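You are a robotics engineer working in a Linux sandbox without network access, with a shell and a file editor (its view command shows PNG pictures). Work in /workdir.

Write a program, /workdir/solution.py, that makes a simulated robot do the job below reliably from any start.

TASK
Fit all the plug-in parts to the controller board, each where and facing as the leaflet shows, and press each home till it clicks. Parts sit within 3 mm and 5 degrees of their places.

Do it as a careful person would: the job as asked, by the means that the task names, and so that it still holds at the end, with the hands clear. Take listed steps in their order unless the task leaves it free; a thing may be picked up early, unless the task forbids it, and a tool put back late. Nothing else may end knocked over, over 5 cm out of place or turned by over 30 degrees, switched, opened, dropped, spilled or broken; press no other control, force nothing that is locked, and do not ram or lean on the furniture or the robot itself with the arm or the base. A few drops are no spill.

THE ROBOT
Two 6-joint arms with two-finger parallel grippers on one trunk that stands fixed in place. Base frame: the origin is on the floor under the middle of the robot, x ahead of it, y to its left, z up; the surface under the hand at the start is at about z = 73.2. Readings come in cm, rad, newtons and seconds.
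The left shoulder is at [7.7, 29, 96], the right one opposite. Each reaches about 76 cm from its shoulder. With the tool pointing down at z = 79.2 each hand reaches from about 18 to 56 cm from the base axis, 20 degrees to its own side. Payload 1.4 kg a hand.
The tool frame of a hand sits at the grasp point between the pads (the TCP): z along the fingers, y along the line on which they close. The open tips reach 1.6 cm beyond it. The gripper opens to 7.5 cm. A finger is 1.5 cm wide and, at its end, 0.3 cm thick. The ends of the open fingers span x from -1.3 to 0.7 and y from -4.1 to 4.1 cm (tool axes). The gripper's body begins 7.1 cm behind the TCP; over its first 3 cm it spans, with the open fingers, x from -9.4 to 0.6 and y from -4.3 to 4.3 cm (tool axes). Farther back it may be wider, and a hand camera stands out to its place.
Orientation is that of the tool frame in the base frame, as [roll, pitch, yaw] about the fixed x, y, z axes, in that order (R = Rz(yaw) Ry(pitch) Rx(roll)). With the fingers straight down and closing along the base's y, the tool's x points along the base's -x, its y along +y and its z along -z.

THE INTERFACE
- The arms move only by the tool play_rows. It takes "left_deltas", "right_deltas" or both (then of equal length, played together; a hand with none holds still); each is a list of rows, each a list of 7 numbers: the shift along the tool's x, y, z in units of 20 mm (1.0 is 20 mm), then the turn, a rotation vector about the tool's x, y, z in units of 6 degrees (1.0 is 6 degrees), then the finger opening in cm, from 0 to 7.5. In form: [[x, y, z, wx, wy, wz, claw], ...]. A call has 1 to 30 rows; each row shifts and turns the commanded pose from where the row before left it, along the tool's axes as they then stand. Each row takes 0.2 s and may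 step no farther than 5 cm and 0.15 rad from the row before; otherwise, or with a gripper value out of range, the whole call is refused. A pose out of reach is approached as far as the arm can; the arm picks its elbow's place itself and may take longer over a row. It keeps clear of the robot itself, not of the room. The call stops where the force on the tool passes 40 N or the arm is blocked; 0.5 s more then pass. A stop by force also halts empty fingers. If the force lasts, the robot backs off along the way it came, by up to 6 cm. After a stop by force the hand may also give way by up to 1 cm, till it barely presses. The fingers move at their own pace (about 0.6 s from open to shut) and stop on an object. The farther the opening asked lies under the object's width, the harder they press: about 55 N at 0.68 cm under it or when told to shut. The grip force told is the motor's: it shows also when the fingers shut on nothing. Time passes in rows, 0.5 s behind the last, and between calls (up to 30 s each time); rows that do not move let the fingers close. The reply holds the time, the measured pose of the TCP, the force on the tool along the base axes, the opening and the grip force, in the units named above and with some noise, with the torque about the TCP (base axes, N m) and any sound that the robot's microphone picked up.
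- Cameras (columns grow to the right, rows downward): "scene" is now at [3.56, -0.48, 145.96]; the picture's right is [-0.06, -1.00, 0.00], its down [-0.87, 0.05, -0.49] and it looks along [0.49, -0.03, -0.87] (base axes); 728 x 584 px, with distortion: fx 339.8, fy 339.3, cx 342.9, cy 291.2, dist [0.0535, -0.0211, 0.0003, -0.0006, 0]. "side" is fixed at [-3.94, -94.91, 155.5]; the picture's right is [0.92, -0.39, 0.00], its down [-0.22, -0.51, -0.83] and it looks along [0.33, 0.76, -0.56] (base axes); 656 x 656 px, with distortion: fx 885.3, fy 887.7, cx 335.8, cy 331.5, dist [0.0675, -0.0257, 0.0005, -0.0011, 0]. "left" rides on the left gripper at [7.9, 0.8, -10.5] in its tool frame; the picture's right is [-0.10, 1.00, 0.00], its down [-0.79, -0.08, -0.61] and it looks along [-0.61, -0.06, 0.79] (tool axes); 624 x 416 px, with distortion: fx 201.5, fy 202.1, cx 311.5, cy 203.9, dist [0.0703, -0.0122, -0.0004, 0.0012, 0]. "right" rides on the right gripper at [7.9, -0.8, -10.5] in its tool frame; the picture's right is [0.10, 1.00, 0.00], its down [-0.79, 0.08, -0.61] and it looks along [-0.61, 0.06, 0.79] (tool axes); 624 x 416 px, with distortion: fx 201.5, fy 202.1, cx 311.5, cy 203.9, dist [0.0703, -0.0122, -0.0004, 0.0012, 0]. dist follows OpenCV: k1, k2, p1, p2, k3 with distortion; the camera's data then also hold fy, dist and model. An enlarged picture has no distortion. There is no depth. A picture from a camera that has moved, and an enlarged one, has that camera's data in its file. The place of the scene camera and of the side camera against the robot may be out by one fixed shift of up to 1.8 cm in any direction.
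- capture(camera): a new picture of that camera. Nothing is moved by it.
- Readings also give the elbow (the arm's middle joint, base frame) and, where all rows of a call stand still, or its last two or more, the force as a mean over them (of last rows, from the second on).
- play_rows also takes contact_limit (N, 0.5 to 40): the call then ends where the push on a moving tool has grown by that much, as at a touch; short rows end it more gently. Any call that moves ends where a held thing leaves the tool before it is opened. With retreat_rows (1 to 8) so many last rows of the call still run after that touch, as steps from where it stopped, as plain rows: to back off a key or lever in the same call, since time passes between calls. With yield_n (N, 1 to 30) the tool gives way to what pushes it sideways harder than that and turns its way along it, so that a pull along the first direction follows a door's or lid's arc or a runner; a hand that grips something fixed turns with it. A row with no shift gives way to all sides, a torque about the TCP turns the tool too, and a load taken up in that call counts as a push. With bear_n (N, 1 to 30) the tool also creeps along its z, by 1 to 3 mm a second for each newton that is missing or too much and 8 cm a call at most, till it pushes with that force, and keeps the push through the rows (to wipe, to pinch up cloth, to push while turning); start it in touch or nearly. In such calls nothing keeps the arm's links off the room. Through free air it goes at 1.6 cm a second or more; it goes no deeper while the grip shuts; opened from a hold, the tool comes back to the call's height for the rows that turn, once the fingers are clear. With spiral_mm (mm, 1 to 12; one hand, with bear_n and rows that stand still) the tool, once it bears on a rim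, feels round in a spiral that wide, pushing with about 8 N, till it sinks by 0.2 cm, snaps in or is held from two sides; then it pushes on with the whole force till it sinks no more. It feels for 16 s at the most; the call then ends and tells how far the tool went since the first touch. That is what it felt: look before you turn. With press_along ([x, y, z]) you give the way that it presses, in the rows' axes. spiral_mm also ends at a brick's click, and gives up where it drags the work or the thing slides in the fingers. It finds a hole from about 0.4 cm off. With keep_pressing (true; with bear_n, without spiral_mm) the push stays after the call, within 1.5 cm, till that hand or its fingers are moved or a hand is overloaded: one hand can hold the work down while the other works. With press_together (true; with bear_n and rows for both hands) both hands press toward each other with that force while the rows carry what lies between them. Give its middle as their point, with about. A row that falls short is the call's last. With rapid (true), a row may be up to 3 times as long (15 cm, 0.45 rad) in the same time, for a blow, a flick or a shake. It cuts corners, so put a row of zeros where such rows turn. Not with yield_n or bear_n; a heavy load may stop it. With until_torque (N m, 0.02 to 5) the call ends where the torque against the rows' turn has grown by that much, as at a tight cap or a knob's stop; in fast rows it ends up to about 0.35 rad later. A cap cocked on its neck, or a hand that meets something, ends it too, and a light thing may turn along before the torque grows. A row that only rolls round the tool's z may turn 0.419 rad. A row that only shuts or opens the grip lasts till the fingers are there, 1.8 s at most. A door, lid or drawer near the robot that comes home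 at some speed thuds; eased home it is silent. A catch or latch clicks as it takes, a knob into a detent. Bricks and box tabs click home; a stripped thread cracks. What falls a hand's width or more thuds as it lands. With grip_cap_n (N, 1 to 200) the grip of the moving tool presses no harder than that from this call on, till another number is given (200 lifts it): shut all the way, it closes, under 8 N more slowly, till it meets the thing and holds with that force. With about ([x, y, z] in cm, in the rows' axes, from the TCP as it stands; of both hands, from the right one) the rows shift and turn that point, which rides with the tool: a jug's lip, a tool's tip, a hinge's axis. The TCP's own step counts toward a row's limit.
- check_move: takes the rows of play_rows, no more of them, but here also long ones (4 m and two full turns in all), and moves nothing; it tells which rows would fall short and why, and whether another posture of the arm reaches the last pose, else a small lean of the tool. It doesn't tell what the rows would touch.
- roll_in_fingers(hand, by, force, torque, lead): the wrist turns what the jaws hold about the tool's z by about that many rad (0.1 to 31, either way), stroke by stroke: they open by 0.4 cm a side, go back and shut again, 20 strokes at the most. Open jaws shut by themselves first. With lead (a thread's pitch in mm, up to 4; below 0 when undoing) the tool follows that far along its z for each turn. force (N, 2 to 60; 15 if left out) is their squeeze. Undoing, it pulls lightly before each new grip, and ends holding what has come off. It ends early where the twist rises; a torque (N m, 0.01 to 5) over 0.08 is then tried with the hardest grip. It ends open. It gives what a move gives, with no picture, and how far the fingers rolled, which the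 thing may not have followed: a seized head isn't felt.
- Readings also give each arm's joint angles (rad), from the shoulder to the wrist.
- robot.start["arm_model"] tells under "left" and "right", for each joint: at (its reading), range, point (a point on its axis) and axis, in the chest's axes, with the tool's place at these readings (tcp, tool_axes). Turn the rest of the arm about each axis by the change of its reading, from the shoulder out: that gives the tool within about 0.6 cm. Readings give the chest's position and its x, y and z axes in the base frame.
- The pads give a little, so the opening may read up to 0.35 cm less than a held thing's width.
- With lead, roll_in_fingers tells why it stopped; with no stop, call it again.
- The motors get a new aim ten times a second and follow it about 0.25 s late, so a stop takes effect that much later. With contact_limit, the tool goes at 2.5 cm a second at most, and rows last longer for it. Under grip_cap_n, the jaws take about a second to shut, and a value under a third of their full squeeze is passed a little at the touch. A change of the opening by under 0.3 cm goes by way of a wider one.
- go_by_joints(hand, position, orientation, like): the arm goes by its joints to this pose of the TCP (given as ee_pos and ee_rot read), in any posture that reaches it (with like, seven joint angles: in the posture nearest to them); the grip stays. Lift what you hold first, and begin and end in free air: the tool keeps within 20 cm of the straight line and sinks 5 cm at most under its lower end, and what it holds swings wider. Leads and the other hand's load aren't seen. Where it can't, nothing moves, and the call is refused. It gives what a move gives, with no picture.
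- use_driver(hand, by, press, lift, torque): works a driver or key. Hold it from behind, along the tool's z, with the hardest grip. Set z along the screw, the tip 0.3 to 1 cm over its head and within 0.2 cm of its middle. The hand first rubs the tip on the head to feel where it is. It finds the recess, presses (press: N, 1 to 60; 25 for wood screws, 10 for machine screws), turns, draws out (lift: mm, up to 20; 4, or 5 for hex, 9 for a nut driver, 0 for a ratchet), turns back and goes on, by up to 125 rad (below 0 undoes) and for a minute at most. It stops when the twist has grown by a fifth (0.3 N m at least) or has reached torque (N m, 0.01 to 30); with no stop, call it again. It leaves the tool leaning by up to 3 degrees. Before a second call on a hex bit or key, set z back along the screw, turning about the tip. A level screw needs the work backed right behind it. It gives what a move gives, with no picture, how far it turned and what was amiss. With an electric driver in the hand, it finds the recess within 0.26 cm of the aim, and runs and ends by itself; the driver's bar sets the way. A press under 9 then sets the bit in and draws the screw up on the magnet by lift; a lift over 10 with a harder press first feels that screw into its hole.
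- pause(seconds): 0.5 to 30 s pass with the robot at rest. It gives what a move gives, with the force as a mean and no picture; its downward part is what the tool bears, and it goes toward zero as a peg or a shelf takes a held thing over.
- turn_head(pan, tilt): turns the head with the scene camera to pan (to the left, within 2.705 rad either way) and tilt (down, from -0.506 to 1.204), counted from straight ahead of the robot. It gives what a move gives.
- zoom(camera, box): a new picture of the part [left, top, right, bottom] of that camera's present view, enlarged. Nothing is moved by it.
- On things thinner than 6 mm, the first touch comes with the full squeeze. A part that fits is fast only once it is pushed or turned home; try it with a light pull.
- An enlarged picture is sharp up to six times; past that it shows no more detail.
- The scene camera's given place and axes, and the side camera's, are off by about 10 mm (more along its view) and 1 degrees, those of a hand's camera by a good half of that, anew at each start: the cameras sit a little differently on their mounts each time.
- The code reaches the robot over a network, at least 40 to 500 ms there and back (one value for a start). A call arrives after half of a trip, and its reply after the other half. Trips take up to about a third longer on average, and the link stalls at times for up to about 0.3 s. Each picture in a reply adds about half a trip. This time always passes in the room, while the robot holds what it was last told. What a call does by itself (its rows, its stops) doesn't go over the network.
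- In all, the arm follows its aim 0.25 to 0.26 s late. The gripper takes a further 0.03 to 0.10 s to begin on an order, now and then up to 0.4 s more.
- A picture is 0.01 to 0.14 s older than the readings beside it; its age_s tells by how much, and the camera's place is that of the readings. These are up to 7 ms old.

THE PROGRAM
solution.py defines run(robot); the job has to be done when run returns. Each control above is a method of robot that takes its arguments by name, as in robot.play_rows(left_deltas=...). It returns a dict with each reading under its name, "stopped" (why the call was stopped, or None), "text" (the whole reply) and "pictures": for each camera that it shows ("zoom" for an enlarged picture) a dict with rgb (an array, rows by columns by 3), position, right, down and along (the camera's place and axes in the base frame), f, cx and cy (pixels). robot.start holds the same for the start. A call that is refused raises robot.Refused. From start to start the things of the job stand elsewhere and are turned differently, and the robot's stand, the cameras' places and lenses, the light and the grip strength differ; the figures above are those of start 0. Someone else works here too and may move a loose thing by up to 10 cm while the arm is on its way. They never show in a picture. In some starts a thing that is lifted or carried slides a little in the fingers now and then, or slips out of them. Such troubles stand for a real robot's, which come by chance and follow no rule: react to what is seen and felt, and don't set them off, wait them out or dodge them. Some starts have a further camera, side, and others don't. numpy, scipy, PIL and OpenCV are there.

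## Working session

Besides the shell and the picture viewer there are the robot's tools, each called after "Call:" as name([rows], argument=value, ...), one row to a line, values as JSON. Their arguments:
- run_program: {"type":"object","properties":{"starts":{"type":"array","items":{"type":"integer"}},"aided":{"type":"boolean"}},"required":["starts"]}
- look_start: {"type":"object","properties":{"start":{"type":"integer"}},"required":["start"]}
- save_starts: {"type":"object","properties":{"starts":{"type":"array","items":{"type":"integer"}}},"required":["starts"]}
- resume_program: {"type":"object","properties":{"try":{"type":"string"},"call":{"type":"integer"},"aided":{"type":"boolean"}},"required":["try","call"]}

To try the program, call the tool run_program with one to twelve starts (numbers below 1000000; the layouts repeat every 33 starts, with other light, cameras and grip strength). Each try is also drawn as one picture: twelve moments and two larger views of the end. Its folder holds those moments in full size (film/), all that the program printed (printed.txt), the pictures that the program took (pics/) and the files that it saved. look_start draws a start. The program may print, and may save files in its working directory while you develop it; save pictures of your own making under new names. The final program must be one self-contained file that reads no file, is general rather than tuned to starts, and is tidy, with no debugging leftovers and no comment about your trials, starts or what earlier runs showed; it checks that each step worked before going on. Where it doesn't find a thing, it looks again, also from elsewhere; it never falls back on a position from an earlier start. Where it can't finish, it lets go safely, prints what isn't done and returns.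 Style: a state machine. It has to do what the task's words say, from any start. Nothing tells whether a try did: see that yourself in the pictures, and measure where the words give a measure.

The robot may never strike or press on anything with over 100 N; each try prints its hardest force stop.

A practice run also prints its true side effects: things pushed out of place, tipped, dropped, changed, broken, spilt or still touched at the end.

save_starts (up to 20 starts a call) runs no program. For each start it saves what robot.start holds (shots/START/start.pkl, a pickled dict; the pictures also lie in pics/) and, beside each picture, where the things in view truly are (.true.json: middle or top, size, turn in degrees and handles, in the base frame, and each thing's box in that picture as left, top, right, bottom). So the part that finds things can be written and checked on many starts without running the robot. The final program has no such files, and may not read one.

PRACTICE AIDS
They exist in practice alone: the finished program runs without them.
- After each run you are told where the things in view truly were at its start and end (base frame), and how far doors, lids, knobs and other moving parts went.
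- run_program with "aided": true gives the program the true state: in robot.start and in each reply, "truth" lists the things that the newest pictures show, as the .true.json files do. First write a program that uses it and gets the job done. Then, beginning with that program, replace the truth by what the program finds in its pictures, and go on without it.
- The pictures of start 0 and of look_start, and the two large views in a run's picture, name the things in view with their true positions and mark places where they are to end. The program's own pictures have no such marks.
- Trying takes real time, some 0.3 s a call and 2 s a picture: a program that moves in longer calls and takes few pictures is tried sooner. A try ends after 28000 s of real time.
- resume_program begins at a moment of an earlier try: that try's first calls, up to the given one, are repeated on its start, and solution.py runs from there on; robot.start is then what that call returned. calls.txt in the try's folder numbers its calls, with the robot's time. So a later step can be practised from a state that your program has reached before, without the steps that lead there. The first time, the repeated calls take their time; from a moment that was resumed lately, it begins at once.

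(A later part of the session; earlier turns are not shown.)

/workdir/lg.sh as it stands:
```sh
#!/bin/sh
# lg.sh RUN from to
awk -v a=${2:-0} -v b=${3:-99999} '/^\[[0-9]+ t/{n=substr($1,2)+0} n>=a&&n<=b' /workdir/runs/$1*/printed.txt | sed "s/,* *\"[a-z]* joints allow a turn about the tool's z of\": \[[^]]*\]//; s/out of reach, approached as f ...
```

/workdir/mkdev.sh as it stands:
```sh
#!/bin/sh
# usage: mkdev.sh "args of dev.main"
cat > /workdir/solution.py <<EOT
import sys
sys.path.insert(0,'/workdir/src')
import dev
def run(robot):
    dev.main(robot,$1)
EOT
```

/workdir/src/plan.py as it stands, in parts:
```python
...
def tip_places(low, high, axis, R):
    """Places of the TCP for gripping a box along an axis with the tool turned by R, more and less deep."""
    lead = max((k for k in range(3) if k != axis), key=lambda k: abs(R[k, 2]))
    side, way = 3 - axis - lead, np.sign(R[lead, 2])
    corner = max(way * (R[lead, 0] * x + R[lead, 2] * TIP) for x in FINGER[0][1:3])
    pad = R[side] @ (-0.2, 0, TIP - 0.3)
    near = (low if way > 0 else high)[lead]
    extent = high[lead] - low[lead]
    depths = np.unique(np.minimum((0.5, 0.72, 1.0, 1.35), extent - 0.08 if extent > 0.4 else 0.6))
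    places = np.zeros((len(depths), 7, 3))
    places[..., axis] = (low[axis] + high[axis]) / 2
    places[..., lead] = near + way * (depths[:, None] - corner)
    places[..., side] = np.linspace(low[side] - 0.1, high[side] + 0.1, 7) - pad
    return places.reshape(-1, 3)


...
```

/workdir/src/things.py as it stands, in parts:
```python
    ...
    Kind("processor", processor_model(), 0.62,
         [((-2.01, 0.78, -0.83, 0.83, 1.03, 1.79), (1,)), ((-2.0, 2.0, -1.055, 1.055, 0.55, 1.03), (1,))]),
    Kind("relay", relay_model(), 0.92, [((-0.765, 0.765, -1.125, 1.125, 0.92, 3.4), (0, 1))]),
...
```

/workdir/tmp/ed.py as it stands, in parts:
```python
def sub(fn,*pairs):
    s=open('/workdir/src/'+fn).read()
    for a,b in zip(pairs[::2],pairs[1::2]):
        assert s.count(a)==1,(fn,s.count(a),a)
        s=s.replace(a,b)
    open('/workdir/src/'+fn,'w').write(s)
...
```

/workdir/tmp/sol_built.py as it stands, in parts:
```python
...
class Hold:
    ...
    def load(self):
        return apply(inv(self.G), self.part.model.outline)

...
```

```bash
cd /workdir; cat src/arms.py; cat tmp/p6.py; cat tmp/ed.py
```

```text
from things import *

# ---------------------------------------------------------------- an arm: its errors, its moves and its camera

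STIFFNESS = np.array([80.0, 80.0, 80.0, 10.0, 10.0, 10.0])
FRICTION_LAG = np.array([0.0085, 0.027, 0.019, 0.02, 0.017, 0.016])
LAG_BIAS = np.array([0.0, -0.004, -0.003, 0.0, 0.0, 0.0])
FLEX = 0.055
LINK_WEIGHTS = np.array([13.7, 9.8, 4.4, 3.9, 5.9])
HAND_PICTURE = np.array([624, 416])
# An arm's errors: joint offsets, play against the motor's pull, sag per N m, the camera's turn about the TCP, the TCP's shift.
OFFSET, PLAY, SAG, TURN, SHIFT = (slice(a, b) for a, b in ((0, 6), (6, 12), (12, 18), (18, 21), (21, 24)))
ERROR_MEAN = np.concatenate([np.zeros(6), [0.0025, 0.0, 0.0, 0.0, 0.001, 0.0003],
                             [0, 0.0008, 0.0005, 0.004, 0.004, 0], np.zeros(6)])
ERROR_SPREAD = np.concatenate([[0.015, 0.015, 0.02, 0.05, 0.05, 0.06], np.full(6, 0.001),
                               [1e-6, 0.0006, 0.0006, 0.004, 0.004, 1e-6], np.full(3, 0.012), np.full(3, 0.1)])


def gravity_torque(hand, q):
    T, points, axes = arm_chain(hand, q)
    centres = np.vstack([(points[1:4] + points[2:5]) / 2, points[4], apply(T, (-4.4, 0, -9))])
    arm = centres[None] - points[:, None]
    torque = (axes[:, None, 1] * arm[..., 0] - axes[:, None, 0] * arm[..., 1]) * LINK_WEIGHTS / 100
    return np.triu(torque, -1).sum(1)


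def point_jacobian(hand, q, point):
    """How a point that rides on the tool (base frame) moves with each joint; 3 x 6."""
    _, points, axes = arm_chain(hand, q)
    return np.cross(axes, point - points).T


class Stance:
    """What an arm's motors read at one moment, and what they were told."""

    def __init__(self, hand, read, aim):
        self.hand, self.read, self.aim = hand, read, aim
        self.pull = np.tanh((aim - read) / (0.7 * FRICTION_LAG))
        self.load = gravity_torque(hand, read)

    def joints(self, errors):
        give = errors[PLAY] * self.pull + FLEX * (self.aim - self.read)
        return self.read + errors[OFFSET] - give + errors[SAG] * self.load

    def tool(self, errors):
        return forward(self.hand, self.joints(errors)) @ pose(None, errors[SHIFT])


class Arm:
    """One arm. Its joint angles and poses are the true ones, as far as its errors are known."""

    def __init__(self, robot, hand):
        self.robot, self.hand = robot, hand
        self.errors = ERROR_MEAN.copy()
        self.lag = LAG_BIAS + [-FRICTION_LAG, FRICTION_LAG]
        self.claw, self.adrift, self.sounds = 7.5, False, ""
        self.told = read_pose(robot.start, hand)
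        self.aim = inverse(hand, self.told)
        self.hear(robot.start)
        own = robot.start["pictures"][hand]
        self.lens = own["f"], np.array([own["cx"], own["cy"]])
        self.mount = self.told_mount = inv(self.told) @ Picture.of(own).T
        self.gains = 1.0

    def hear(self, reply):
        self.reply = reply
        self.sounds += str(reply.get("heard", ""))
        coarse, fine = joints_of(reply, self.hand), inverse(self.hand, read_pose(reply, self.hand))
        self.stance = Stance(self.hand, fine if np.abs(fine - coarse).max() < 0.004 else coarse, self.aim)
        self.width = reply[self.hand + "_gripper_width"]

    @property
    def joints(self):
        return self.stance.joints(self.errors)

    @property
    def tool(self):
        return self.stance.tool(self.errors)

    def camera_on_tool(self, errors=None):
        return pose(rot((self.errors if errors is None else errors)[TURN])) @ self.mount

    def camera(self, stance=None, errors=None):
        errors = self.errors if errors is None else errors
        return (stance or self.stance).tool(errors) @ self.camera_on_tool(errors)

    def solve(self, T):
        return inverse(self.hand, T @ pose(None, -self.errors[SHIFT]))

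    def motor_angles(self, q):
        return q - self.errors[OFFSET] - self.errors[SAG] * gravity_torque(self.hand, q)

    def load_lag(self, q):
        """How much more than usual the shoulder lags under its load."""
        return 0.002 * (gravity_torque(self.hand, q)[1] - 8.5) * np.eye(6)[1]

    def lead(self, q, way):
        """How far the aim must lie beyond the joints to keep them going the given ways (-1 or 1 each)."""
        return (1 + FLEX) * np.where(way > 0, self.lag[1], self.lag[0]) + (self.errors[PLAY] + self.load_lag(q)) * way

    def rows_to(self, aims, claws):
        """The rows that give the motors these aims."""
        rows, told, last = [], self.told, self.aim
        for aim, opening in zip(aims, claws):
            aim = np.clip(aim, JOINT_LOW + 0.01, JOINT_HIGH - 0.01)
            aim[2] = max(aim[2], 0.12 - FOREARM_BEND)
            n = int((np.abs(aim - last) @ (55, 55, 50, 25, 18, 5)) / 14.5 + np.abs(aim - last).sum() / 1.5) + 1
            n = max(n, int(angle_between(forward(self.hand, aim), told) / 0.36) + 1)
            for k in range(1, n + 1):
                T = forward(self.hand, last + (aim - last) * k / n)
                step, told = inv(told) @ T, T
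                rows.append([*(step[:3, 3] / 2).tolist(), *(rotvec(step) / math.radians(6)).tolist(), float(opening)])
            last = aim
        return rows, last

    def play(self, aims, claw=None, **options):
        """Give the motors these aims, a row each."""
        claws = np.broadcast_to(self.claw if claw is None else claw, len(aims))
        rows, self.aim = self.rows_to(aims, claws)
        self.told, self.claw = forward(self.hand, self.aim), float(claws[-1])
        if any(np.linalg.norm(row[:3]) > 2.45 or np.linalg.norm(row[3:6]) > 1.4 for row in rows):
            options["rapid"] = True
        for k in range(0, len(rows), 30):
            reply = self.robot.play_rows(**{self.hand + "_deltas": rows[k:k + 30]}, **options)
            if reply["stopped"] or "out of reach" in reply["text"]:
                self.told, self.aim, self.adrift = read_pose(reply, self.hand), joints_of(reply, self.hand), True
                self.hear(reply)
                if not reply["stopped"]:
                    self.jump(self.aim + self.lag.mean(0))
                break
            self.hear(reply)

    def allows(self, path):
        """Whether the robot would let the arm go through these joint angles."""
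        rows = self.rows_to([self.motor_angles(q) for q in path], [self.claw] * len(path))[0]
        return len(rows) > 30 or "would fall short" not in self.robot.check_move(**{self.hand + "_deltas": rows})["text"]

    def jump(self, aim):
        """Go to an aim by the robot's own planner, if it can; that also puts the commanded pose beyond doubt."""
        T = forward(self.hand, aim)
        try:
            reply = self.robot.go_by_joints(hand=self.hand, position=T[:3, 3].tolist(),
                                            orientation=Rotation.from_matrix(T[:3, :3]).as_euler("xyz").tolist())
        except self.robot.Refused:
            return
        self.aim, self.told, self.adrift = np.array(aim, float), T, False
        self.hear(reply)

    def move(self, path, claw=None, pace=1.0, rest=1, **options):
        """Go through the joint angles of a path, leading each joint by its friction, and ease to rest."""
        q, aims = self.joints, []
        begin, lead = q, np.clip(self.aim - self.motor_angles(q), *(0.6 * self.lag))
        for goal in path:
            A, B = forward(self.hand, q), forward(self.hand, goal)
            n = int(max(np.linalg.norm(B[:3, 3] - A[:3, 3]) / 4.5, np.abs(goal - q).max() / 0.2) / pace) + 1
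            way = np.where(np.abs(goal - q) > 0.002, np.sign(goal - q), 0)
            lead = np.where(way == 0, lead, self.lead(goal, way))
            steps = np.append(np.arange(1, n), n - np.array((0.4, 0.1, 0) if rest and goal is path[-1] else (0,)))
            aims += [self.motor_angles(q + (goal - q) * k / n) + lead for k in steps]
            begin, q = q, goal
        self.play(aims + aims[-1:] * rest, claw, **options)
        self.learn_lag(np.where(np.abs(q - begin) > 0.01, way, 0) * (rest > 0))

    def creep(self, wanted, tries=10):
        """Nudge single joints till wanted(), the change that each still needs, is zero. True if it got there."""
        extra = np.zeros(6)
        for _ in range(tries):
            change, q = wanted(), self.joints
            if not change.any():
                return True
            way = np.sign(change)
            extra = np.where(extra * way > 0, extra, 0)
            easy = self.stance.read + np.clip(self.aim - self.stance.read, *(0.6 * self.lag))
            aim = np.where(way == 0, easy, self.motor_angles(q + change) + self.lead(q, way) + extra)
            self.play([aim, aim])
            extra = np.where((self.joints - q) * way < 0.4 * np.abs(change), extra + 0.0025 * way, 0)
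        return not wanted().any()

    def push(self, q, point, force, rows=2):
        """Exert a force (base axes) at a point, about the joint angles q."""
        torque = point_jacobian(self.hand, q, point).T @ np.asarray(force, float) / 100
        aim = self.motor_angles(q) + self.lag.mean(0) + torque / STIFFNESS
        self.play([(self.aim + aim) / 2] + [aim] * rows)

    def reach(self, goal, within=np.inf, **options):
        """Go straight to a tool pose, and make up for a miss of more than so much, with the wrist where it can."""
        def wanted():
            miss, changes = goal[:3, 3] - self.tool[:3, 3], []
            J = point_jacobian(self.hand, self.joints, self.tool[:3, 3])
            for joints in ([], [3, 4], [1, 3, 4], [2, 3, 4], [0, 3, 4]):
                used = J * np.isin(range(6), joints)
                change = np.linalg.solve(used.T @ used + 3 * np.eye(6), used.T @ miss)
                left = np.linalg.norm(miss - J @ change)
                changes.append((left + 10 * np.abs(change).max(), change))
                if left < within and len(joints) < 3:
                    changes = changes[-1:]
                    break
            change = min(changes, key=lambda c: c[0])[1]
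            return np.where(np.abs(change) * np.linalg.norm(J, axis=0) > 0.05, change, 0)

        self.move(self.line(goal), **options)
        if within < np.inf and np.linalg.norm(self.tool[:3, 3] - goal[:3, 3]) > 0.7:
            self.move([self.solve(goal)])
        self.creep(wanted, 3)

    def learn_lag(self, way):
        lag = self.aim - self.stance.read - self.load_lag(self.joints) * way
        for j in np.flatnonzero(way):
            if 0.3 < lag[j] * way[j] / FRICTION_LAG[j] < 2.0:
                self.lag[int(way[j] > 0), j] += 0.15 * (lag[j] - self.lag[int(way[j] > 0), j])

    def line(self, goal, step=1.5):
        """Joint angles along the straight way to a tool pose."""
        start = self.tool
        n = int(max(np.linalg.norm(goal[:3, 3] - start[:3, 3]) / step, angle_between(start, goal) / 0.1)) + 1
        return [self.solve(blend(start, goal, k / n)) for k in range(1, n + 1)]

    def grip(self, claw, rows=3, **options):
        self.play([self.aim] * rows, claw, **options)

    def holds(self, width):
        """Whether the fingers have stopped on something of about this width."""
        return max(width - 0.6, 0.25 * width) < self.width < width + 0.5

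    def look(self, target=None, zoom=3.0):
        """An enlarged picture of the hand's camera around a point (base frame), with the fingers as blockers."""
        f, centre = self.lens
        if target is not None:
            P = apply(inv(self.camera()), target)
            centre = centre + f * P[:2] / P[2]
        half = HAND_PICTURE / zoom / 2
        centre = np.clip(centre, half, HAND_PICTURE - half)
        frame = np.concatenate([centre - half, centre + half]).round().astype(int).tolist()
        reply = self.robot.zoom(camera=self.hand, box=frame)
        self.sounds += str(reply.get("heard", ""))
        picture = Picture.of(reply["pictures"]["zoom"])
        picture.balance(self.gains)
        self.stance = Stance(self.hand, inverse(self.hand, picture.T @ inv(self.told_mount)), self.aim)
        picture.stance, picture.width = self.stance, self.width
        self.add_fingers(picture)
        return picture

    def add_fingers(self, picture):
        hulls = gripper_hulls(inv(self.camera_on_tool()), picture.width)
        picture.blockers = hulls[:1] + hulls[len(BODY_HULLS):]

    def find_fingers(self, pictures):
        """Correct the camera's place on the tool by where the open fingers lie in these pictures."""
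        ends = np.repeat(FINGER_OUTLINE[:-1], 4, axis=0)
        along = np.repeat(np.diff(FINGER_OUTLINE, axis=0), 4, axis=0)
        outline = ends + along * np.tile((0.15, 0.38, 0.62, 0.85), len(FINGER_OUTLINE) - 1)[:, None]
        V = inv(self.mount)
        sets = []
        for picture in pictures:
            for side in (-1, 1):
                Q = apply(V, outline * (1, side, 1) + (0, side * picture.width / 2, 0))
                t = picture.project(Q + 0.01 * (along * (1, side, 1)) @ V[:3, :3].T) - picture.project(Q)
                sets.append((picture, Q, side * t[:, ::-1] * (-1, 1) / np.linalg.norm(t, axis=1, keepdims=True)))

        def contrast(shifts):
            total = 0.0
            for picture, Q, inward in sets:
                uv = picture.project(Q + shifts[:, None])
                outside, inside = (picture.sample(uv + s * gap * inward) for s in (-1, 1))
                dark = 1 / (1 + (inside.max(-1) / 130) ** 6) / (1 + (np.ptp(inside, axis=-1) / 30) ** 4)
                step = np.linalg.norm(outside - inside, axis=-1)
                total = total + (dark * step / (step + 40)).mean(1)
            return total / len(sets)

        shift = np.zeros(3)
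        for spans, counts in (((1.2, 1.2, 1.8), (25, 25, 13)), ((0.12, 0.12, 0.36), (9, 9, 13)), ((0.04, 0.04, 0.1), (9, 9, 11))):
            gap = max(1.5, 1.2 * spans[0] / counts[0] * pictures[0].f / 13)
            grid = np.stack(np.meshgrid(*(np.linspace(-s, s, n) for s, n in zip(spans, counts))), -1).reshape(-1, 3)
            scores = contrast(shift + grid)
            shift = shift + grid[np.argmax(scores)]
        self.mount = inv(shifted(V, shift))
        return scores.max(), shift


class Calibration:
    """The board's pose and both arms' errors, fitted to all sights of the board from the hands."""

    def __init__(self, arms, board):
        self.arms, self.first_guess, self.board, self.sights = arms, board, board, []
        self.state = np.zeros(4 + 24 * len(arms))
        self.spread = np.concatenate([(0.015, 1.5, 1.5, 0.3)] + [ERROR_SPREAD] * len(arms))

    def add(self, arm, picture, fitted):
        """Take in the board's fitted pose in a hand's picture."""
        doubt = 4 * np.linalg.inv(fitted.information + 1e-6 * np.eye(6))
        doubt += np.linalg.inv(information(0.0015, 0.035))
        self.sights.append((arm, picture.stance, fitted.T, np.linalg.cholesky(np.linalg.inv(doubt)).T))
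        self.solve()

    def fix_board(self):
        """Keep the board's pose as it is from now on."""
        self.first_guess, self.state[:4], self.spread[:4] = self.board, 0.0, 1e-4

    def solve(self):
        for _ in range(3):
            H = np.diag(1 / self.spread ** 2)
            b = -H @ self.state
            for arm, stance, seen, weight in self.sights:
                miss, J = self.system(arm, stance, seen)
                miss, J = weight @ miss, weight @ J
                trust = 1 / (1 + miss @ miss / 40)
                H += trust * J.T @ J
                b += trust * J.T @ miss
            self.state += np.linalg.solve(H, b)
            self.board = pose(rz(self.state[0]) @ self.first_guess[:3, :3], self.first_guess[:3, 3] + self.state[1:4])
            for k, arm in enumerate(self.arms):
                arm.errors = ERROR_MEAN + self.state[4 + 24 * k:28 + 24 * k]

    def system(self, arm, stance, seen):
        """How far the board is seen from where it is expected, and how that expectation changes with the state."""
        flange, points, axes = arm_chain(arm.hand, stance.joints(arm.errors))
        tool = flange @ pose(None, arm.errors[SHIFT])
        V = inv(tool @ arm.camera_on_tool())
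        centre = apply(self.board, BOARD.centre)

        def turns(axes, points):
            return np.hstack([axes, np.cross(axes, centre - points)]).T

        joints, R = turns(axes, points), tool[:3, :3]
        J = np.zeros((6, len(self.state)))
        J[:, :1] = turns(np.array([[0.0, 0.0, 1.0]]), self.board[:3, 3])
        J[3:, 1:4] = np.eye(3)
        k = 4 + 24 * self.arms.index(arm)
        J[:, k:k + 24] = -np.hstack([joints, -joints * stance.pull, joints * stance.load, turns(R.T, tool[:3, 3]),
                                     np.vstack([np.zeros((3, 3)), R])])
        return pose_error(seen, V @ self.board, BOARD.centre), np.vstack([V[:3, :3] @ J[:3], V[:3, :3] @ J[3:]])
"""every kind in every rest in the open"""
import sys;sys.path.insert(0,'/workdir/tmp')
from p3 import *
b,parts=layout(int(sys.argv[1]))
for i in map(int,sys.argv[2:]):
    q=parts[i];others=[]
    for j in range(i): parts[j].T=b.board.T@pose(None,STEPS[j][2]);others.append(parts[j])
    S=b.board.T@pose(None,STEPS[i][2])
    for r,R in enumerate(q.kind.rests):
      for yaw in (0.5,):
        R=rz(yaw)@R;q.T=pose(R,np.array([30,-8,73.2-((q.model.corners-q.model.centre)@R[2]).min()])-R@q.model.centre)
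        t0=time.time();pl=Planner(arms,b,q,others,[S]+[S@pose(rz(np.pi))]*q.kind.reversible,True);P=pl.pick_up()
        print(STEPS[i][0],r,'up',R[2],'%.1fs'%(time.time()-t0),ps(P))
def sub(fn,*pairs):
    s=open('/workdir/src/'+fn).read()
    for a,b in zip(pairs[::2],pairs[1::2]):
        assert s.count(a)==1,(fn,s.count(a),a)
        s=s.replace(a,b)
    open('/workdir/src/'+fn,'w').write(s)
def between(fn,a,b,new):
    s=open('/workdir/src/'+fn).read()
    assert s.count(a)==1,(fn,s.count(a),a)
    i=s.index(a);j=s.index(b,i) if b else len(s)
    open('/workdir/src/'+fn,'w').write(s[:i]+new+s[j:])
```

```bash
cd /workdir; cat tmp/p3.py; cat tmp/p4.py; time python tmp/p6.py 27 4 6 10 12
```

```text
"""planner on truth poses (upright parts only)"""
import sys;sys.path.insert(0,'/workdir/tmp')
from p1 import *
import copy
np.set_printoptions(precision=1,suppress=True)
p,cam,b0=bench_of(27)
def layout(s):
    tr=truth(s);card=[t for t in tr if t['name']=='memory card'][0]['centre']
    d=np.array([card[0]-7.3,card[1]-29.0,75.26])-b0.board.T[:3,3]
    b=copy.copy(b0);mv=lambda t:Thing(t.model,shifted(t.T,d),t.rough)
    b.board=mv(b0.board);b.foams=[mv(t) for t in b0.foams];b.others=[mv(t) for t in b0.others if t.model.high[0]<15]+[Thing(Model([box(0,.4,42.4,1.4,0,29,'white')]),pose(rz(np.radians(t['yaw'])),(*t['centre'][:2],73.2))@pose(rx(-.32),(0,-9.65,0)),True) for t in tr if 'leaflet' in t['name']];b.things=[b.board]+b.foams+b.others
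    b.relief=Relief(np.full(Relief.SHAPE,b.table,np.float32)).with_things(b.things)
    parts=[Part(KINDS[k]) for _,k,_ in STEPS];tt=[t for t in tr if t['name']!='controller board leaflet']
    for q,t in zip(parts,tt):
        q.tilt=t['tilt'];R=rz(np.radians(t['yaw']))@rx(np.radians(t['tilt']));q.T=pose(R,np.array(t['centre'])-R@q.model.centre)
    return b,parts
if __name__=='__main__':
  for s in (map(int,sys.argv[1:]) if sys.argv[1:] else range(33)):
    b,parts=layout(s);out=[]
    def seats(i):
        S=b.board.T@pose(None,STEPS[i][2]);return [S]+[S@pose(rz(np.pi))]*parts[i].kind.reversible
    for q in parts:
        c=apply(inv(b.board.T)@q.T,q.model.corners)
        if ((np.abs(c[:,0])<9.3)&(np.abs(c[:,1])<6.4)).any(): q.T=None
    for i,q in enumerate(parts):
        if q.T is not None:
            pl=Planner(arms,b,q,[o for o in parts if o is not q and o.T is not None],seats(i),True);P=pl.pick_up()
            if P.cost>9:
                S=pl.snatch() if P.cost==np.inf else None
                out.append('%s(t%d %s y%.0f) %.0f%s'%(STEPS[i][0],q.tilt,q.middle[:2].round(),np.degrees(np.arctan2(q.T[1,0],q.T[0,0])),P.cost,'' if S is None else ' snatch %.0f'%S.cost+('' if S.arm is None else ' z%s w%.1f'%((q.T@S.grasp.G[0])[:3,2],S.grasp.width[0]))))
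        q.T=seats(i)[0]
    print(s,b.board.T[:2,3].round(),*out,flush=True)
import sys;sys.path.insert(0,'/workdir/tmp')
from p3 import *
for a in sys.argv[1:]:
    s,i=map(int,a.split(':'));b,parts=layout(s)
    for j in range(i): parts[j].T=b.board.T@pose(None,STEPS[j][2])
    q=parts[i];S=b.board.T@pose(None,STEPS[i][2]);pl=Planner(arms,b,q,[o for o in parts if o is not q],[S]+[S@pose(rz(np.pi))]*q.kind.reversible,True)
    print(a,q.kind.name,q.middle,'rel',apply(inv(b.board.T),q.middle),'near',[(o.kind.name,round(np.linalg.norm(o.middle-q.middle),1)) for o in parts if o is not q and np.linalg.norm(o.middle-q.middle)<6])
    for arm in arms:
        tools=q.T@pl.grasps.G;k=(tools[:,2,2]<-.55)&(np.abs(tools[:,2,1])<.66);r=k&np.isfinite(reach_costs(arm,tools));cl=r&(clearance(pl.relief,tools,pl.grasps.width,BODY_POINTS,.8)>.4)
        c=pl.costs(arm,pl.grasps,q.T)
        if r.any(): print('  ',arm.hand,k.sum(),'reach',r.sum(),'body',cl.sum(),'ok',np.isfinite(c).sum(),'%.1f'%c.min(),'fit %.1f'%pl.fitting[arm].min())
print([(t.T[:3,3]-b.board.T[:3,3],t.model.high) for t in b.others])
CPU 0 up [0. 0. 1.] 0.2s 1.2 l y+0+ tip[-0.2, 0.0, 1.1] c0.28 fit
CPU 1 up [ 0.  0. -1.] 0.7s 5.3 r y-165+ tip[1.6, 0.0, 0.8] c0.63 pass > y-15+ tip[-0.1, 0.0, 1.2] c0.37 gap 0.71 4.3 [37. -1.] z0.0
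CPU 2 up [ 0.   1.  -0.3] 0.2s NONE
CPU 3 up [ 0.  -1.  -0.3] 0.2s NONE
CPU 4 up [1.  0.  0.3] 0.6s 4.5 r y+75+ tip[0.8, 0.0, 0.5] c0.41 pass > y-15+ tip[-0.1, 0.0, 1.2] c0.37 gap 0.41 2.7 [31. -0.] z0.9
CPU 5 up [-1.   0.   0.3] 0.5s 4.8 l y-75- tip[-1.1, 0.0, 0.5] c0.55 pass > y+15- tip[-0.1, 0.0, 1.2] c0.37 gap 0.45 2.8 [37.  0.] z0.9
CARD 0 up [0. 0. 1.] 0.2s 1.8 r y+0+ tip[-0.1, 0.0, 2.2] c0.17 fit
CARD 1 up [0. 1. 0.] 0.2s NONE
CARD 2 up [ 0. -1.  0.] 0.2s NONE
CARD 3 up [-1.  0.  0.] 0.6s 4.3 l y-90- tip[0.1, 0.0, 0.6] c0.16 pass > y+15- tip[0.0, 0.0, 2.0] c0.16 gap 0.71 4.0 [38.  1.] z0.8
CARD 4 up [1. 0. 0.] 0.5s 4.3 l y+105- tip[-0.0, 0.0, 0.4] c0.17 pass > y+15- tip[0.0, 0.0, 2.0] c0.16 gap 0.58 3.5 [36.  1.] z0.4
CARD 5 up [ 0.  0. -1.] 1.0s 4.9 l y-165+ tip[0.6, 0.0, 1.2] c0.16 pass > y+0- tip[0.1, 0.0, 2.2] c0.17 gap 0.75 4.5 [37.  2.] z0.1
10 A 0 up [0. 0. 1.] 0.2s 1.2 r y+0+ tip[-0.1, 0.0, 1.2] c0.25 fit
10 A 1 up [0. 1. 0.] 0.5s 6.7 r x-90- tip[0.0, -0.2, 1.2] c0.60 pass > y+15- tip[0.0, 0.0, 1.6] c0.57 gap 0.26 3.4 [37. -0.] z0.9
10 A 2 up [ 0. -1.  0.] 0.6s 6.7 l x+90+ tip[0.0, 0.2, 1.2] c0.60 pass > y+15- tip[0.0, 0.0, 1.6] c0.57 gap 0.26 3.4 [37.  1.] z0.7
10 A 3 up [ 0.  0. -1.] 2.7s 5.7 r y-165+ tip[0.9, 0.0, 1.0] c0.54 pass > y-15+ tip[-0.0, 0.0, 1.6] c0.57 gap 0.44 4.1 [31. -1.] z0.0
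10 A 4 up [-1.  0.  0.] 0.6s 5.2 l y-90+ tip[-0.4, 0.0, 1.2] c0.43 pass > y+0+ tip[0.6, 0.0, 1.2] c0.38 gap 0.45 2.2 [31.  1.] z0.6
10 A 5 up [1. 0. 0.] 0.8s 5.2 l y+90- tip[0.4, 0.0, 1.2] c0.43 pass > y+0- tip[-0.6, 0.0, 1.2] c0.38 gap 0.45 2.2 [37.  1.] z0.6
posts 0 up [0. 0. 1.] 0.6s 3.8 r y+15+ tip[0.4, 0.0, 3.3] c0.32 fit
posts 1 up [ 0.  0. -1.] 0.9s 6.8 l y+180- tip[-1.3, 0.0, 4.0] c0.23 pass > y+15+ tip[1.0, 0.0, 3.7] c0.45 gap 0.88 4.1 [31.  2.] z-0.1
posts 2 up [0.  0.9 0.5] 0.9s 7.4 r z+180+ tip[-1.8, 0.6, 3.4] c0.16 pass > y+30+ tip[0.3, 0.0, 3.6] c0.30 gap 1.00 2.8 [31. -1.] z0.9
posts 3 up [ 0.  -0.9  0.5] 0.8s 7.5 r z+0+ tip[1.8, -0.6, 3.4] c0.16 pass > y-30- tip[-0.3, 0.0, 3.6] c0.30 gap 1.00 2.8 [31. -1.] z0.8
posts 4 up [ 0.   1.  -0.2] 1.0s 6.6 l z-165- tip[-2.0, 0.8, 3.4] c0.16 pass > y+15+ tip[1.0, 0.0, 3.7] c0.45 gap 0.94 2.5 [38.  1.] z0.5
posts 5 up [ 0.  -1.  -0.2] 1.0s 6.6 l z+15- tip[2.0, -0.8, 3.4] c0.16 pass > y-15- tip[-1.0, 0.0, 3.7] c0.45 gap 0.94 2.5 [38.  1.] z0.7
posts 6 up [0. 1. 0.] 1.1s 6.5 l z-165- tip[-2.0, 0.8, 3.4] c0.16 pass > y+15+ tip[1.0, 0.0, 3.7] c0.45 gap 0.94 2.5 [38.  1.] z0.5
posts 7 up [ 0. -1.  0.] 1.1s 6.5 l z+15- tip[2.0, -0.8, 3.4] c0.16 pass > y-15- tip[-1.0, 0.0, 3.7] c0.45 gap 0.94 2.5 [38.  1.] z0.7
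posts 8 up [-1.  0.  0.] 0.7s 6.3 l y-90+ tip[-3.2, 0.0, 3.9] c0.24 pass > y+15- tip[1.3, 0.0, 3.3] c0.27 gap 2.91 2.7 [37.  1.] z0.8
posts 9 up [1. 0. 0.] 0.7s 6.3 l y+90- tip[3.2, 0.0, 3.9] c0.24 pass > y-15+ tip[-1.3, 0.0, 3.3] c0.27 gap 2.91 2.7 [37.  1.] z0.8
real	0m20.514s
user	0m20.259s
sys	0m0.387s
```

```bash
cd /workdir/tmp; cat > e6.py <<'E'
from ed import *
sub('plan.py',"depths = np.unique(np.minimum((0.5, 0.72, 1.0, 1.35), extent - 0.08 if extent > 0.4 else 0.6))",
"depths = np.unique(np.minimum((0.5, 0.72, 1.0, 1.35), extent - 0.08)) if extent > 0.4 else np.array([extent, 0.5, 0.6])")
sub('things.py',"""((-2.0, 2.0, -1.055, 1.055, 0.55, 1.03), (1,))]),""","""((-2.0, 2.0, -1.055, 1.055, 0.55, 1.03), (1,)),
          ((-2.55, 2.55, -1.055, 1.055, 0.85, 1.05), (0,))]),""")
E
python e6.py; cd ..; python tmp/p6.py 27 4 6; ./mkdev.sh "skip=range(12),limit=500"
```

```text
CPU 0 up [0. 0. 1.] 0.2s 1.2 l y+0+ tip[-0.2, 0.0, 1.1] c0.28 fit
CPU 1 up [ 0.  0. -1.] 1.1s 5.3 r x+165- tip[0.0, 0.6, 1.3] c0.74 pass > y-15+ tip[-0.1, 0.0, 1.2] c0.37 gap 1.47 3.3 [37. -1.] z0.1
CPU 2 up [ 0.   1.  -0.3] 0.5s 5.1 r x-135+ tip[0.0, -0.7, 1.1] c0.67 pass > y+0+ tip[-0.2, 0.0, 1.1] c0.28 gap 1.13 3.6 [31. -1.] z0.2
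CPU 3 up [ 0.  -1.  -0.3] 0.4s 5.2 l x+90+ tip[0.0, 0.3, 1.2] c0.89 pass > y+15- tip[-0.1, 0.0, 1.2] c0.37 gap 1.21 3.0 [37.  1.] z0.7
CPU 4 up [1.  0.  0.3] 0.5s 4.5 r y+75+ tip[0.8, 0.0, 0.5] c0.41 pass > y-15+ tip[-0.1, 0.0, 1.2] c0.37 gap 0.41 2.7 [31. -0.] z0.9
CPU 5 up [-1.   0.   0.3] 0.5s 4.8 l y-75- tip[-1.1, 0.0, 0.5] c0.55 pass > y+15- tip[-0.1, 0.0, 1.2] c0.37 gap 0.45 2.8 [37.  0.] z0.9
CARD 0 up [0. 0. 1.] 0.2s 1.8 r y+0+ tip[-0.1, 0.0, 2.2] c0.17 fit
CARD 1 up [0. 1. 0.] 0.3s 11.0 l x-90- tip[0.0, -0.1, 1.7] c0.87 pass > y+15- tip[0.0, 0.0, 2.3] c0.21 gap 0.51 3.6 [32.  1.] z0.8
CARD 2 up [ 0. -1.  0.] 0.4s 11.0 l x+90+ tip[0.0, 0.1, 1.7] c0.87 pass > y+15- tip[0.0, 0.0, 2.3] c0.21 gap 0.51 3.6 [38.  1.] z0.7
CARD 3 up [-1.  0.  0.] 0.5s 4.3 l y-90- tip[0.1, 0.0, 0.6] c0.16 pass > y+15- tip[0.0, 0.0, 2.0] c0.16 gap 0.71 4.0 [38.  1.] z0.8
CARD 4 up [1. 0. 0.] 0.4s 4.3 l y+105- tip[-0.0, 0.0, 0.4] c0.17 pass > y+15- tip[0.0, 0.0, 2.0] c0.16 gap 0.58 3.5 [36.  1.] z0.4
CARD 5 up [ 0.  0. -1.] 1.0s 4.9 l y-165+ tip[0.6, 0.0, 1.2] c0.16 pass > y+0- tip[0.1, 0.0, 2.2] c0.17 gap 0.75 4.5 [37.  2.] z0.1
```

Call:
run_program(starts=[27], aided=true)

```text
start 27: the program ran to its end; ended at 133 s after 81 calls; force stops 0; side effects: none; picture: runs/028_start27/film.png
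truly, at the start (base frame, cm): stepper driver middle [51.9, 13.8, 74.3], turned 131.0 degrees; stepper driver middle [29.1, 27.4, 74.3], turned -157.0 degrees; stepper driver middle [59.6, 19.4, 74.3], turned -125.0 degrees; stepper driver middle [60.5, 10.2, 74.3], turned -80.0 degrees; processor module middle [33.9, 14.8, 74.1], turned 29.0 degrees; relay middle [35.4, -4.1, 74.9], turned 49.0 degrees; memory card middle [54.8, 28.0, 75.0], turned -90.0 degrees; terminal plug middle [59.9, -5.7, 74.2], turned 78.0 degrees; terminal plug middle [60.2, -12.6, 74.2], turned -50.0 degrees; terminal plug middle [35.0, -32.1, 74.2], turned -116.0 degrees; flat fuse middle [60.5, -20.7, 73.4], turned -108.0 degrees; flat fuse middle [40.3, -39.8, 73.4], turned 21.0 degrees; fan bridge middle [60.3, -32.3, 75.2], turned 69.0 degrees; nozzle pack middle [47.5, 44.5, 74.1], turned -170.0 degrees
truly, at the end (base frame, cm): stepper driver middle [51.9, 13.8, 74.3], turned 131.0 degrees; stepper driver middle [29.1, 27.4, 74.3], turned -157.0 degrees; stepper driver middle [59.6, 19.4, 74.3], turned -125.0 degrees; stepper driver middle [60.5, 10.2, 74.3], turned -80.0 degrees; processor module middle [33.9, 14.8, 74.1], turned 29.0 degrees; relay middle [35.4, -4.1, 74.9], turned 49.0 degrees; memory card middle [54.8, 28.0, 75.0], turned -90.0 degrees; terminal plug middle [59.9, -5.7, 74.2], turned 78.0 degrees; terminal plug middle [60.2, -12.6, 74.2], turned -50.0 degrees; terminal plug middle [35.0, -32.1, 74.2], turned -116.0 degrees; flat fuse middle [60.5, -20.7, 73.4], turned -108.0 degrees; flat fuse middle [40.3, -39.8, 73.4], turned 21.0 degrees; fan bridge middle [51.1, -1.0, 77.6], turned 90.0 degrees; teal spares box right lid wing middle [36.8, 64.5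, 73.3], turned to 0.0 degrees (shut 90.0, open 0.0); nozzle pack middle [47.5, 44.5, 74.1], turned -170.0 degrees; teal spares box lid flap middle [47.0, 56.0, 73.3], turned to 0.0 degrees (shut 90.0, open 0.0)
truly, parts that move: teal spares box right lid wing turns from 90 (shut) to 0 (open) degrees: 0 at the start, 0 to 0 on the way, 0 at the end; teal spares box lid flap turns from 90 (shut) to 0 (open) degrees: 0 at the start, 0 to 0 on the way, 0 at the end
an 5.9 r y-30- tip[-0.99, 0.0, 3.63] fit
[33 t74 r64] grasp bridge
   reach 1 calls [-0.09 -0.    0.05]
   reach 2 calls [ 0.05  0.02 -0.01]
[37 t81 r68] lift bridge
[38 t82 r70] inspect bridge
   #39 hold 0.90 w3.91 [-0.5  1.2 -0.2] [ 0.1  -0.    0.05]
[39 t82 r71] decide bridge
   next 4.3 r y-30- tip[-0.99, -0.0, 3.59] fit
[39 t82 r71] align bridge
   #41 hold 0.90 w3.91 [-0.4 -0.4 -0.2] [ 0.01 -0.01 -0.  ]
   #41 board 0.54 [ 0.   0.  -0.1] [-0.1   0.01  0.07]
      off [-0.16  0.1   1.35] [ 0.1  1.  -0.3] F [ 0. -1.  1.] e -0.06 true-raw [0.12 0.02 0.05] e~-0.05
[41 t87 r75] set_on bridge
   reach 2 calls [-0.14 -0.08  0.25]
   creep False 6
   #52 hold 0.90 w3.91 [0.2 0.2 0. ] [-0.01  0.    0.  ]
   #52 board 0.56 [-0.  -0.   0.1] [0.06 0.08 0.13]
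      TOUCH 0.97 [-0.06 -0.   -0.01] [-0.2 -0.3  0.1] F [-2.  0.  5.] e -0.12 true-raw [ 0.08  0.02 -0.03] e~0.03
[52 t97 r86] press bridge
   push -14.0 [ 2.  2. 10.] z 81.11 
   #54 play_rows STOP stopped in row 3 (right hand): the arm was blocked; the commanded pose is now the measured HEARD None
   push -19.0 [-2. -1.  2.] z 80.55 
   push -1.0 [0. 0. 1.] z 80.62 
   #57 hold 0.90 w3.91 [0.  0.1 0. ] [-0. -0.  0.]
   #57 board 0.55 [-0.  -0.1  0.1] [-0.01  0.07 -0.07]
[57 t103 r91] set_on bridge
   reach 5 calls [-0.41 -0.02  1.02]
   creep False 6
   #71 hold 0.90 w3.91 [ 0.   0.1 -0. ] [ 0.  0. -0.]
   #71 board 0.54 [-0.  -0.   0.1] [0.08 0.06 0.13]
      TOUCH 1.00 [ 0.01 -0.02 -0.54] [-1.1  1.4  0.1] F [6. 2. 4.] e -0.12 true-raw [ 0.05  0.01 -0.  ] e~0.00
[71 t117 r105] press bridge
   push -14.0 [ 3.  2. 11.] z 80.64 
   push -19.0 [ 4.  2. 15.] z 80.49 
   #74 play_rows STOP stopped in row 3 (right hand): the arm was blocked; the commanded pose is now the measured HEARD snap
   push -24.0 [ 1. -1.  3.] z 80.38 snap
   push -1.0 [-1.  0.  1.] z 80.42 snap
[78 t127 r111] verify bridge
   #79 board 0.55 [ 0.  -0.  -0.2] [-0.09 -0.15 -0.03]
Fitted the bridge (posts).
[79 t127 r112] choose 
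[79 t127 r112] finish bridge
Not done: the blue driver (X).
Not done: the blue driver (Y).
Not done: the blue driver (Z).
Not done: the purple driver (E).
Not done: the processor (CPU).
Not done: the relay (HEAT).
Not done: the card (CARD).
Not done: the green plug (POWER).
Not done: the orange plug (BED).
Not done: the grey plug (FAN).
Not done: the red fuse (10 A).
Not done: the green fuse (30 A).



real 115 cpu 21 sim 133 calls 81 {'go_by_joints': 2, 'turn_head': 0, 'zoom': 19, 'play_rows': 72} fitted [12] []
```

```bash
cd /workdir; ./lg.sh 028 0 40; cat runs/028_start27/calls.txt | sed -n 50,58p | cut -c1-300; python - <<'E'
import json
for t in json.load(open('/workdir/shots/27/pics/000_scene.true.json'))['things']: print({k:v for k,v in t.items() if k!='box'}) if 'bridge' in t['name'] else None
E
```

```text
[0 t0 r0] begin 
[11 t4 r11] calibrate 
   fingers (np.float32(0.6580734), array([-0.6 ,  0.11,  0.74]))
   #15 cal 0.62 [-1.4 -3.5 -1.9] [2.14 0.78 1.04]
   #17 cal 0.83 [0.8 0.9 0.8] [ 0.48 -0.16  0.31]
   #19 cal 0.76 [-0.4 -0.2 -0.3] [-0.03 -0.14  0.06]
   #21 cal 0.58 [0.6 0.1 0.2] [ 0.09  0.04 -0.08]
   fingers (np.float32(0.58479166), array([ 0.04,  0.52, -0.76]))
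   #24 cal 0.69 [ 0.3 -3.5  4.1] [ 0.17 -1.3  -1.73]
   #26 cal 0.79 [ 0.9  1.  -0. ] [-0.43 -0.13  0.72]
   #28 cal 0.80 [ 1.1 -0.3 -0.4] [ 0.02 -0.24 -0.2 ]
   #30 cal 0.68 [ 0.  -0.3 -0.2] [ 0.16  0.   -0.01]
   frame [ 0.44 -1.35  0.01] -91.58585296689813
[31 t59 r45] find_parts 
    blue driver [30.3 26.7 74.4] tilt 1 yaw -158 score 1.26
    blue driver [60.6 17.8 74.4] tilt 1 yaw -126 score 1.34
    blue driver [52.8 12.4 74.4] tilt 3 yaw 129 score 1.15
    purple driver [61.2  8.5 74.4] tilt 0 yaw -81 score 1.29
    processor [34.8 13.8 74.1] tilt 1 yaw 27 score 1.54
    relay [35.8 -5.1 74.9] tilt 0 yaw 48 score 1.50
    card [55.9 26.4 75.2] tilt 0 yaw -92 score 1.22
    green plug [60.2 -7.4 74.2] tilt 1 yaw 77 score 1.67
    orange plug [ 60.3 -14.3  74.2] tilt 0 yaw -52 score 1.38
    grey plug [ 34.6 -33.1  74.2] tilt 0 yaw -118 score 1.52
    red fuse [ 60.3 -22.4  73.4] tilt 87 yaw 71 score 1.61
    green fuse [ 39.7 -41.   73.4] tilt 88 yaw -158 score 1.75
    bridge [ 59.8 -33.9  75.2] tilt 3 yaw 68 score 1.41
[31 t59 r55] approach bridge
   plan 6.3 r y-30- tip[-0.99, 0.0, 3.47] fit
   #33 locate 1.47 [-2.2 -1.6  0.1] [-0.09 -0.25 -0.41]
   plan 5.9 r y-30- tip[-0.99, 0.0, 3.63] fit
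[33 t74 r64] grasp bridge
   reach 1 calls [-0.09 -0.    0.05]
   reach 2 calls [ 0.05  0.02 -0.01]
[37 t81 r68] lift bridge
[38 t82 r70] inspect bridge
   #39 hold 0.90 w3.91 [-0.5  1.2 -0.2] [ 0.1  -0.    0.05]
[39 t82 r71] decide bridge
   next 4.3 r y-30- tip[-0.99, -0.0, 3.59] fit
[39 t82 r71] align bridge
   #41 hold 0.90 w3.91 [-0.4 -0.4 -0.2] [ 0.01 -0.01 -0.  ]
   #41 board 0.54 [ 0.   0.  -0.1] [-0.1   0.01  0.07]
      off [-0.16  0.1   1.35] [ 0.1  1.  -0.3] F [ 0. -1.  1.] e -0.06 true-raw [0.12 0.02 0.05] e~-0.05
50 96.2 s play_rows
51 97.4 s play_rows
52 97.5 s zoom
53 98.9 s play_rows
54 100.6 s play_rows
55 101.6 s play_rows
56 103.2 s play_rows
57 103.3 s zoom
58 104.9 s play_rows
{'name': 'fan bridge', 'centre': [60.3, -32.3, 75.2], 'size': [15.4, 4.4, 4.1], 'yaw': 69.0, 'tilt': 1, 'foot_top_z': [73.0, 77.3]}
```

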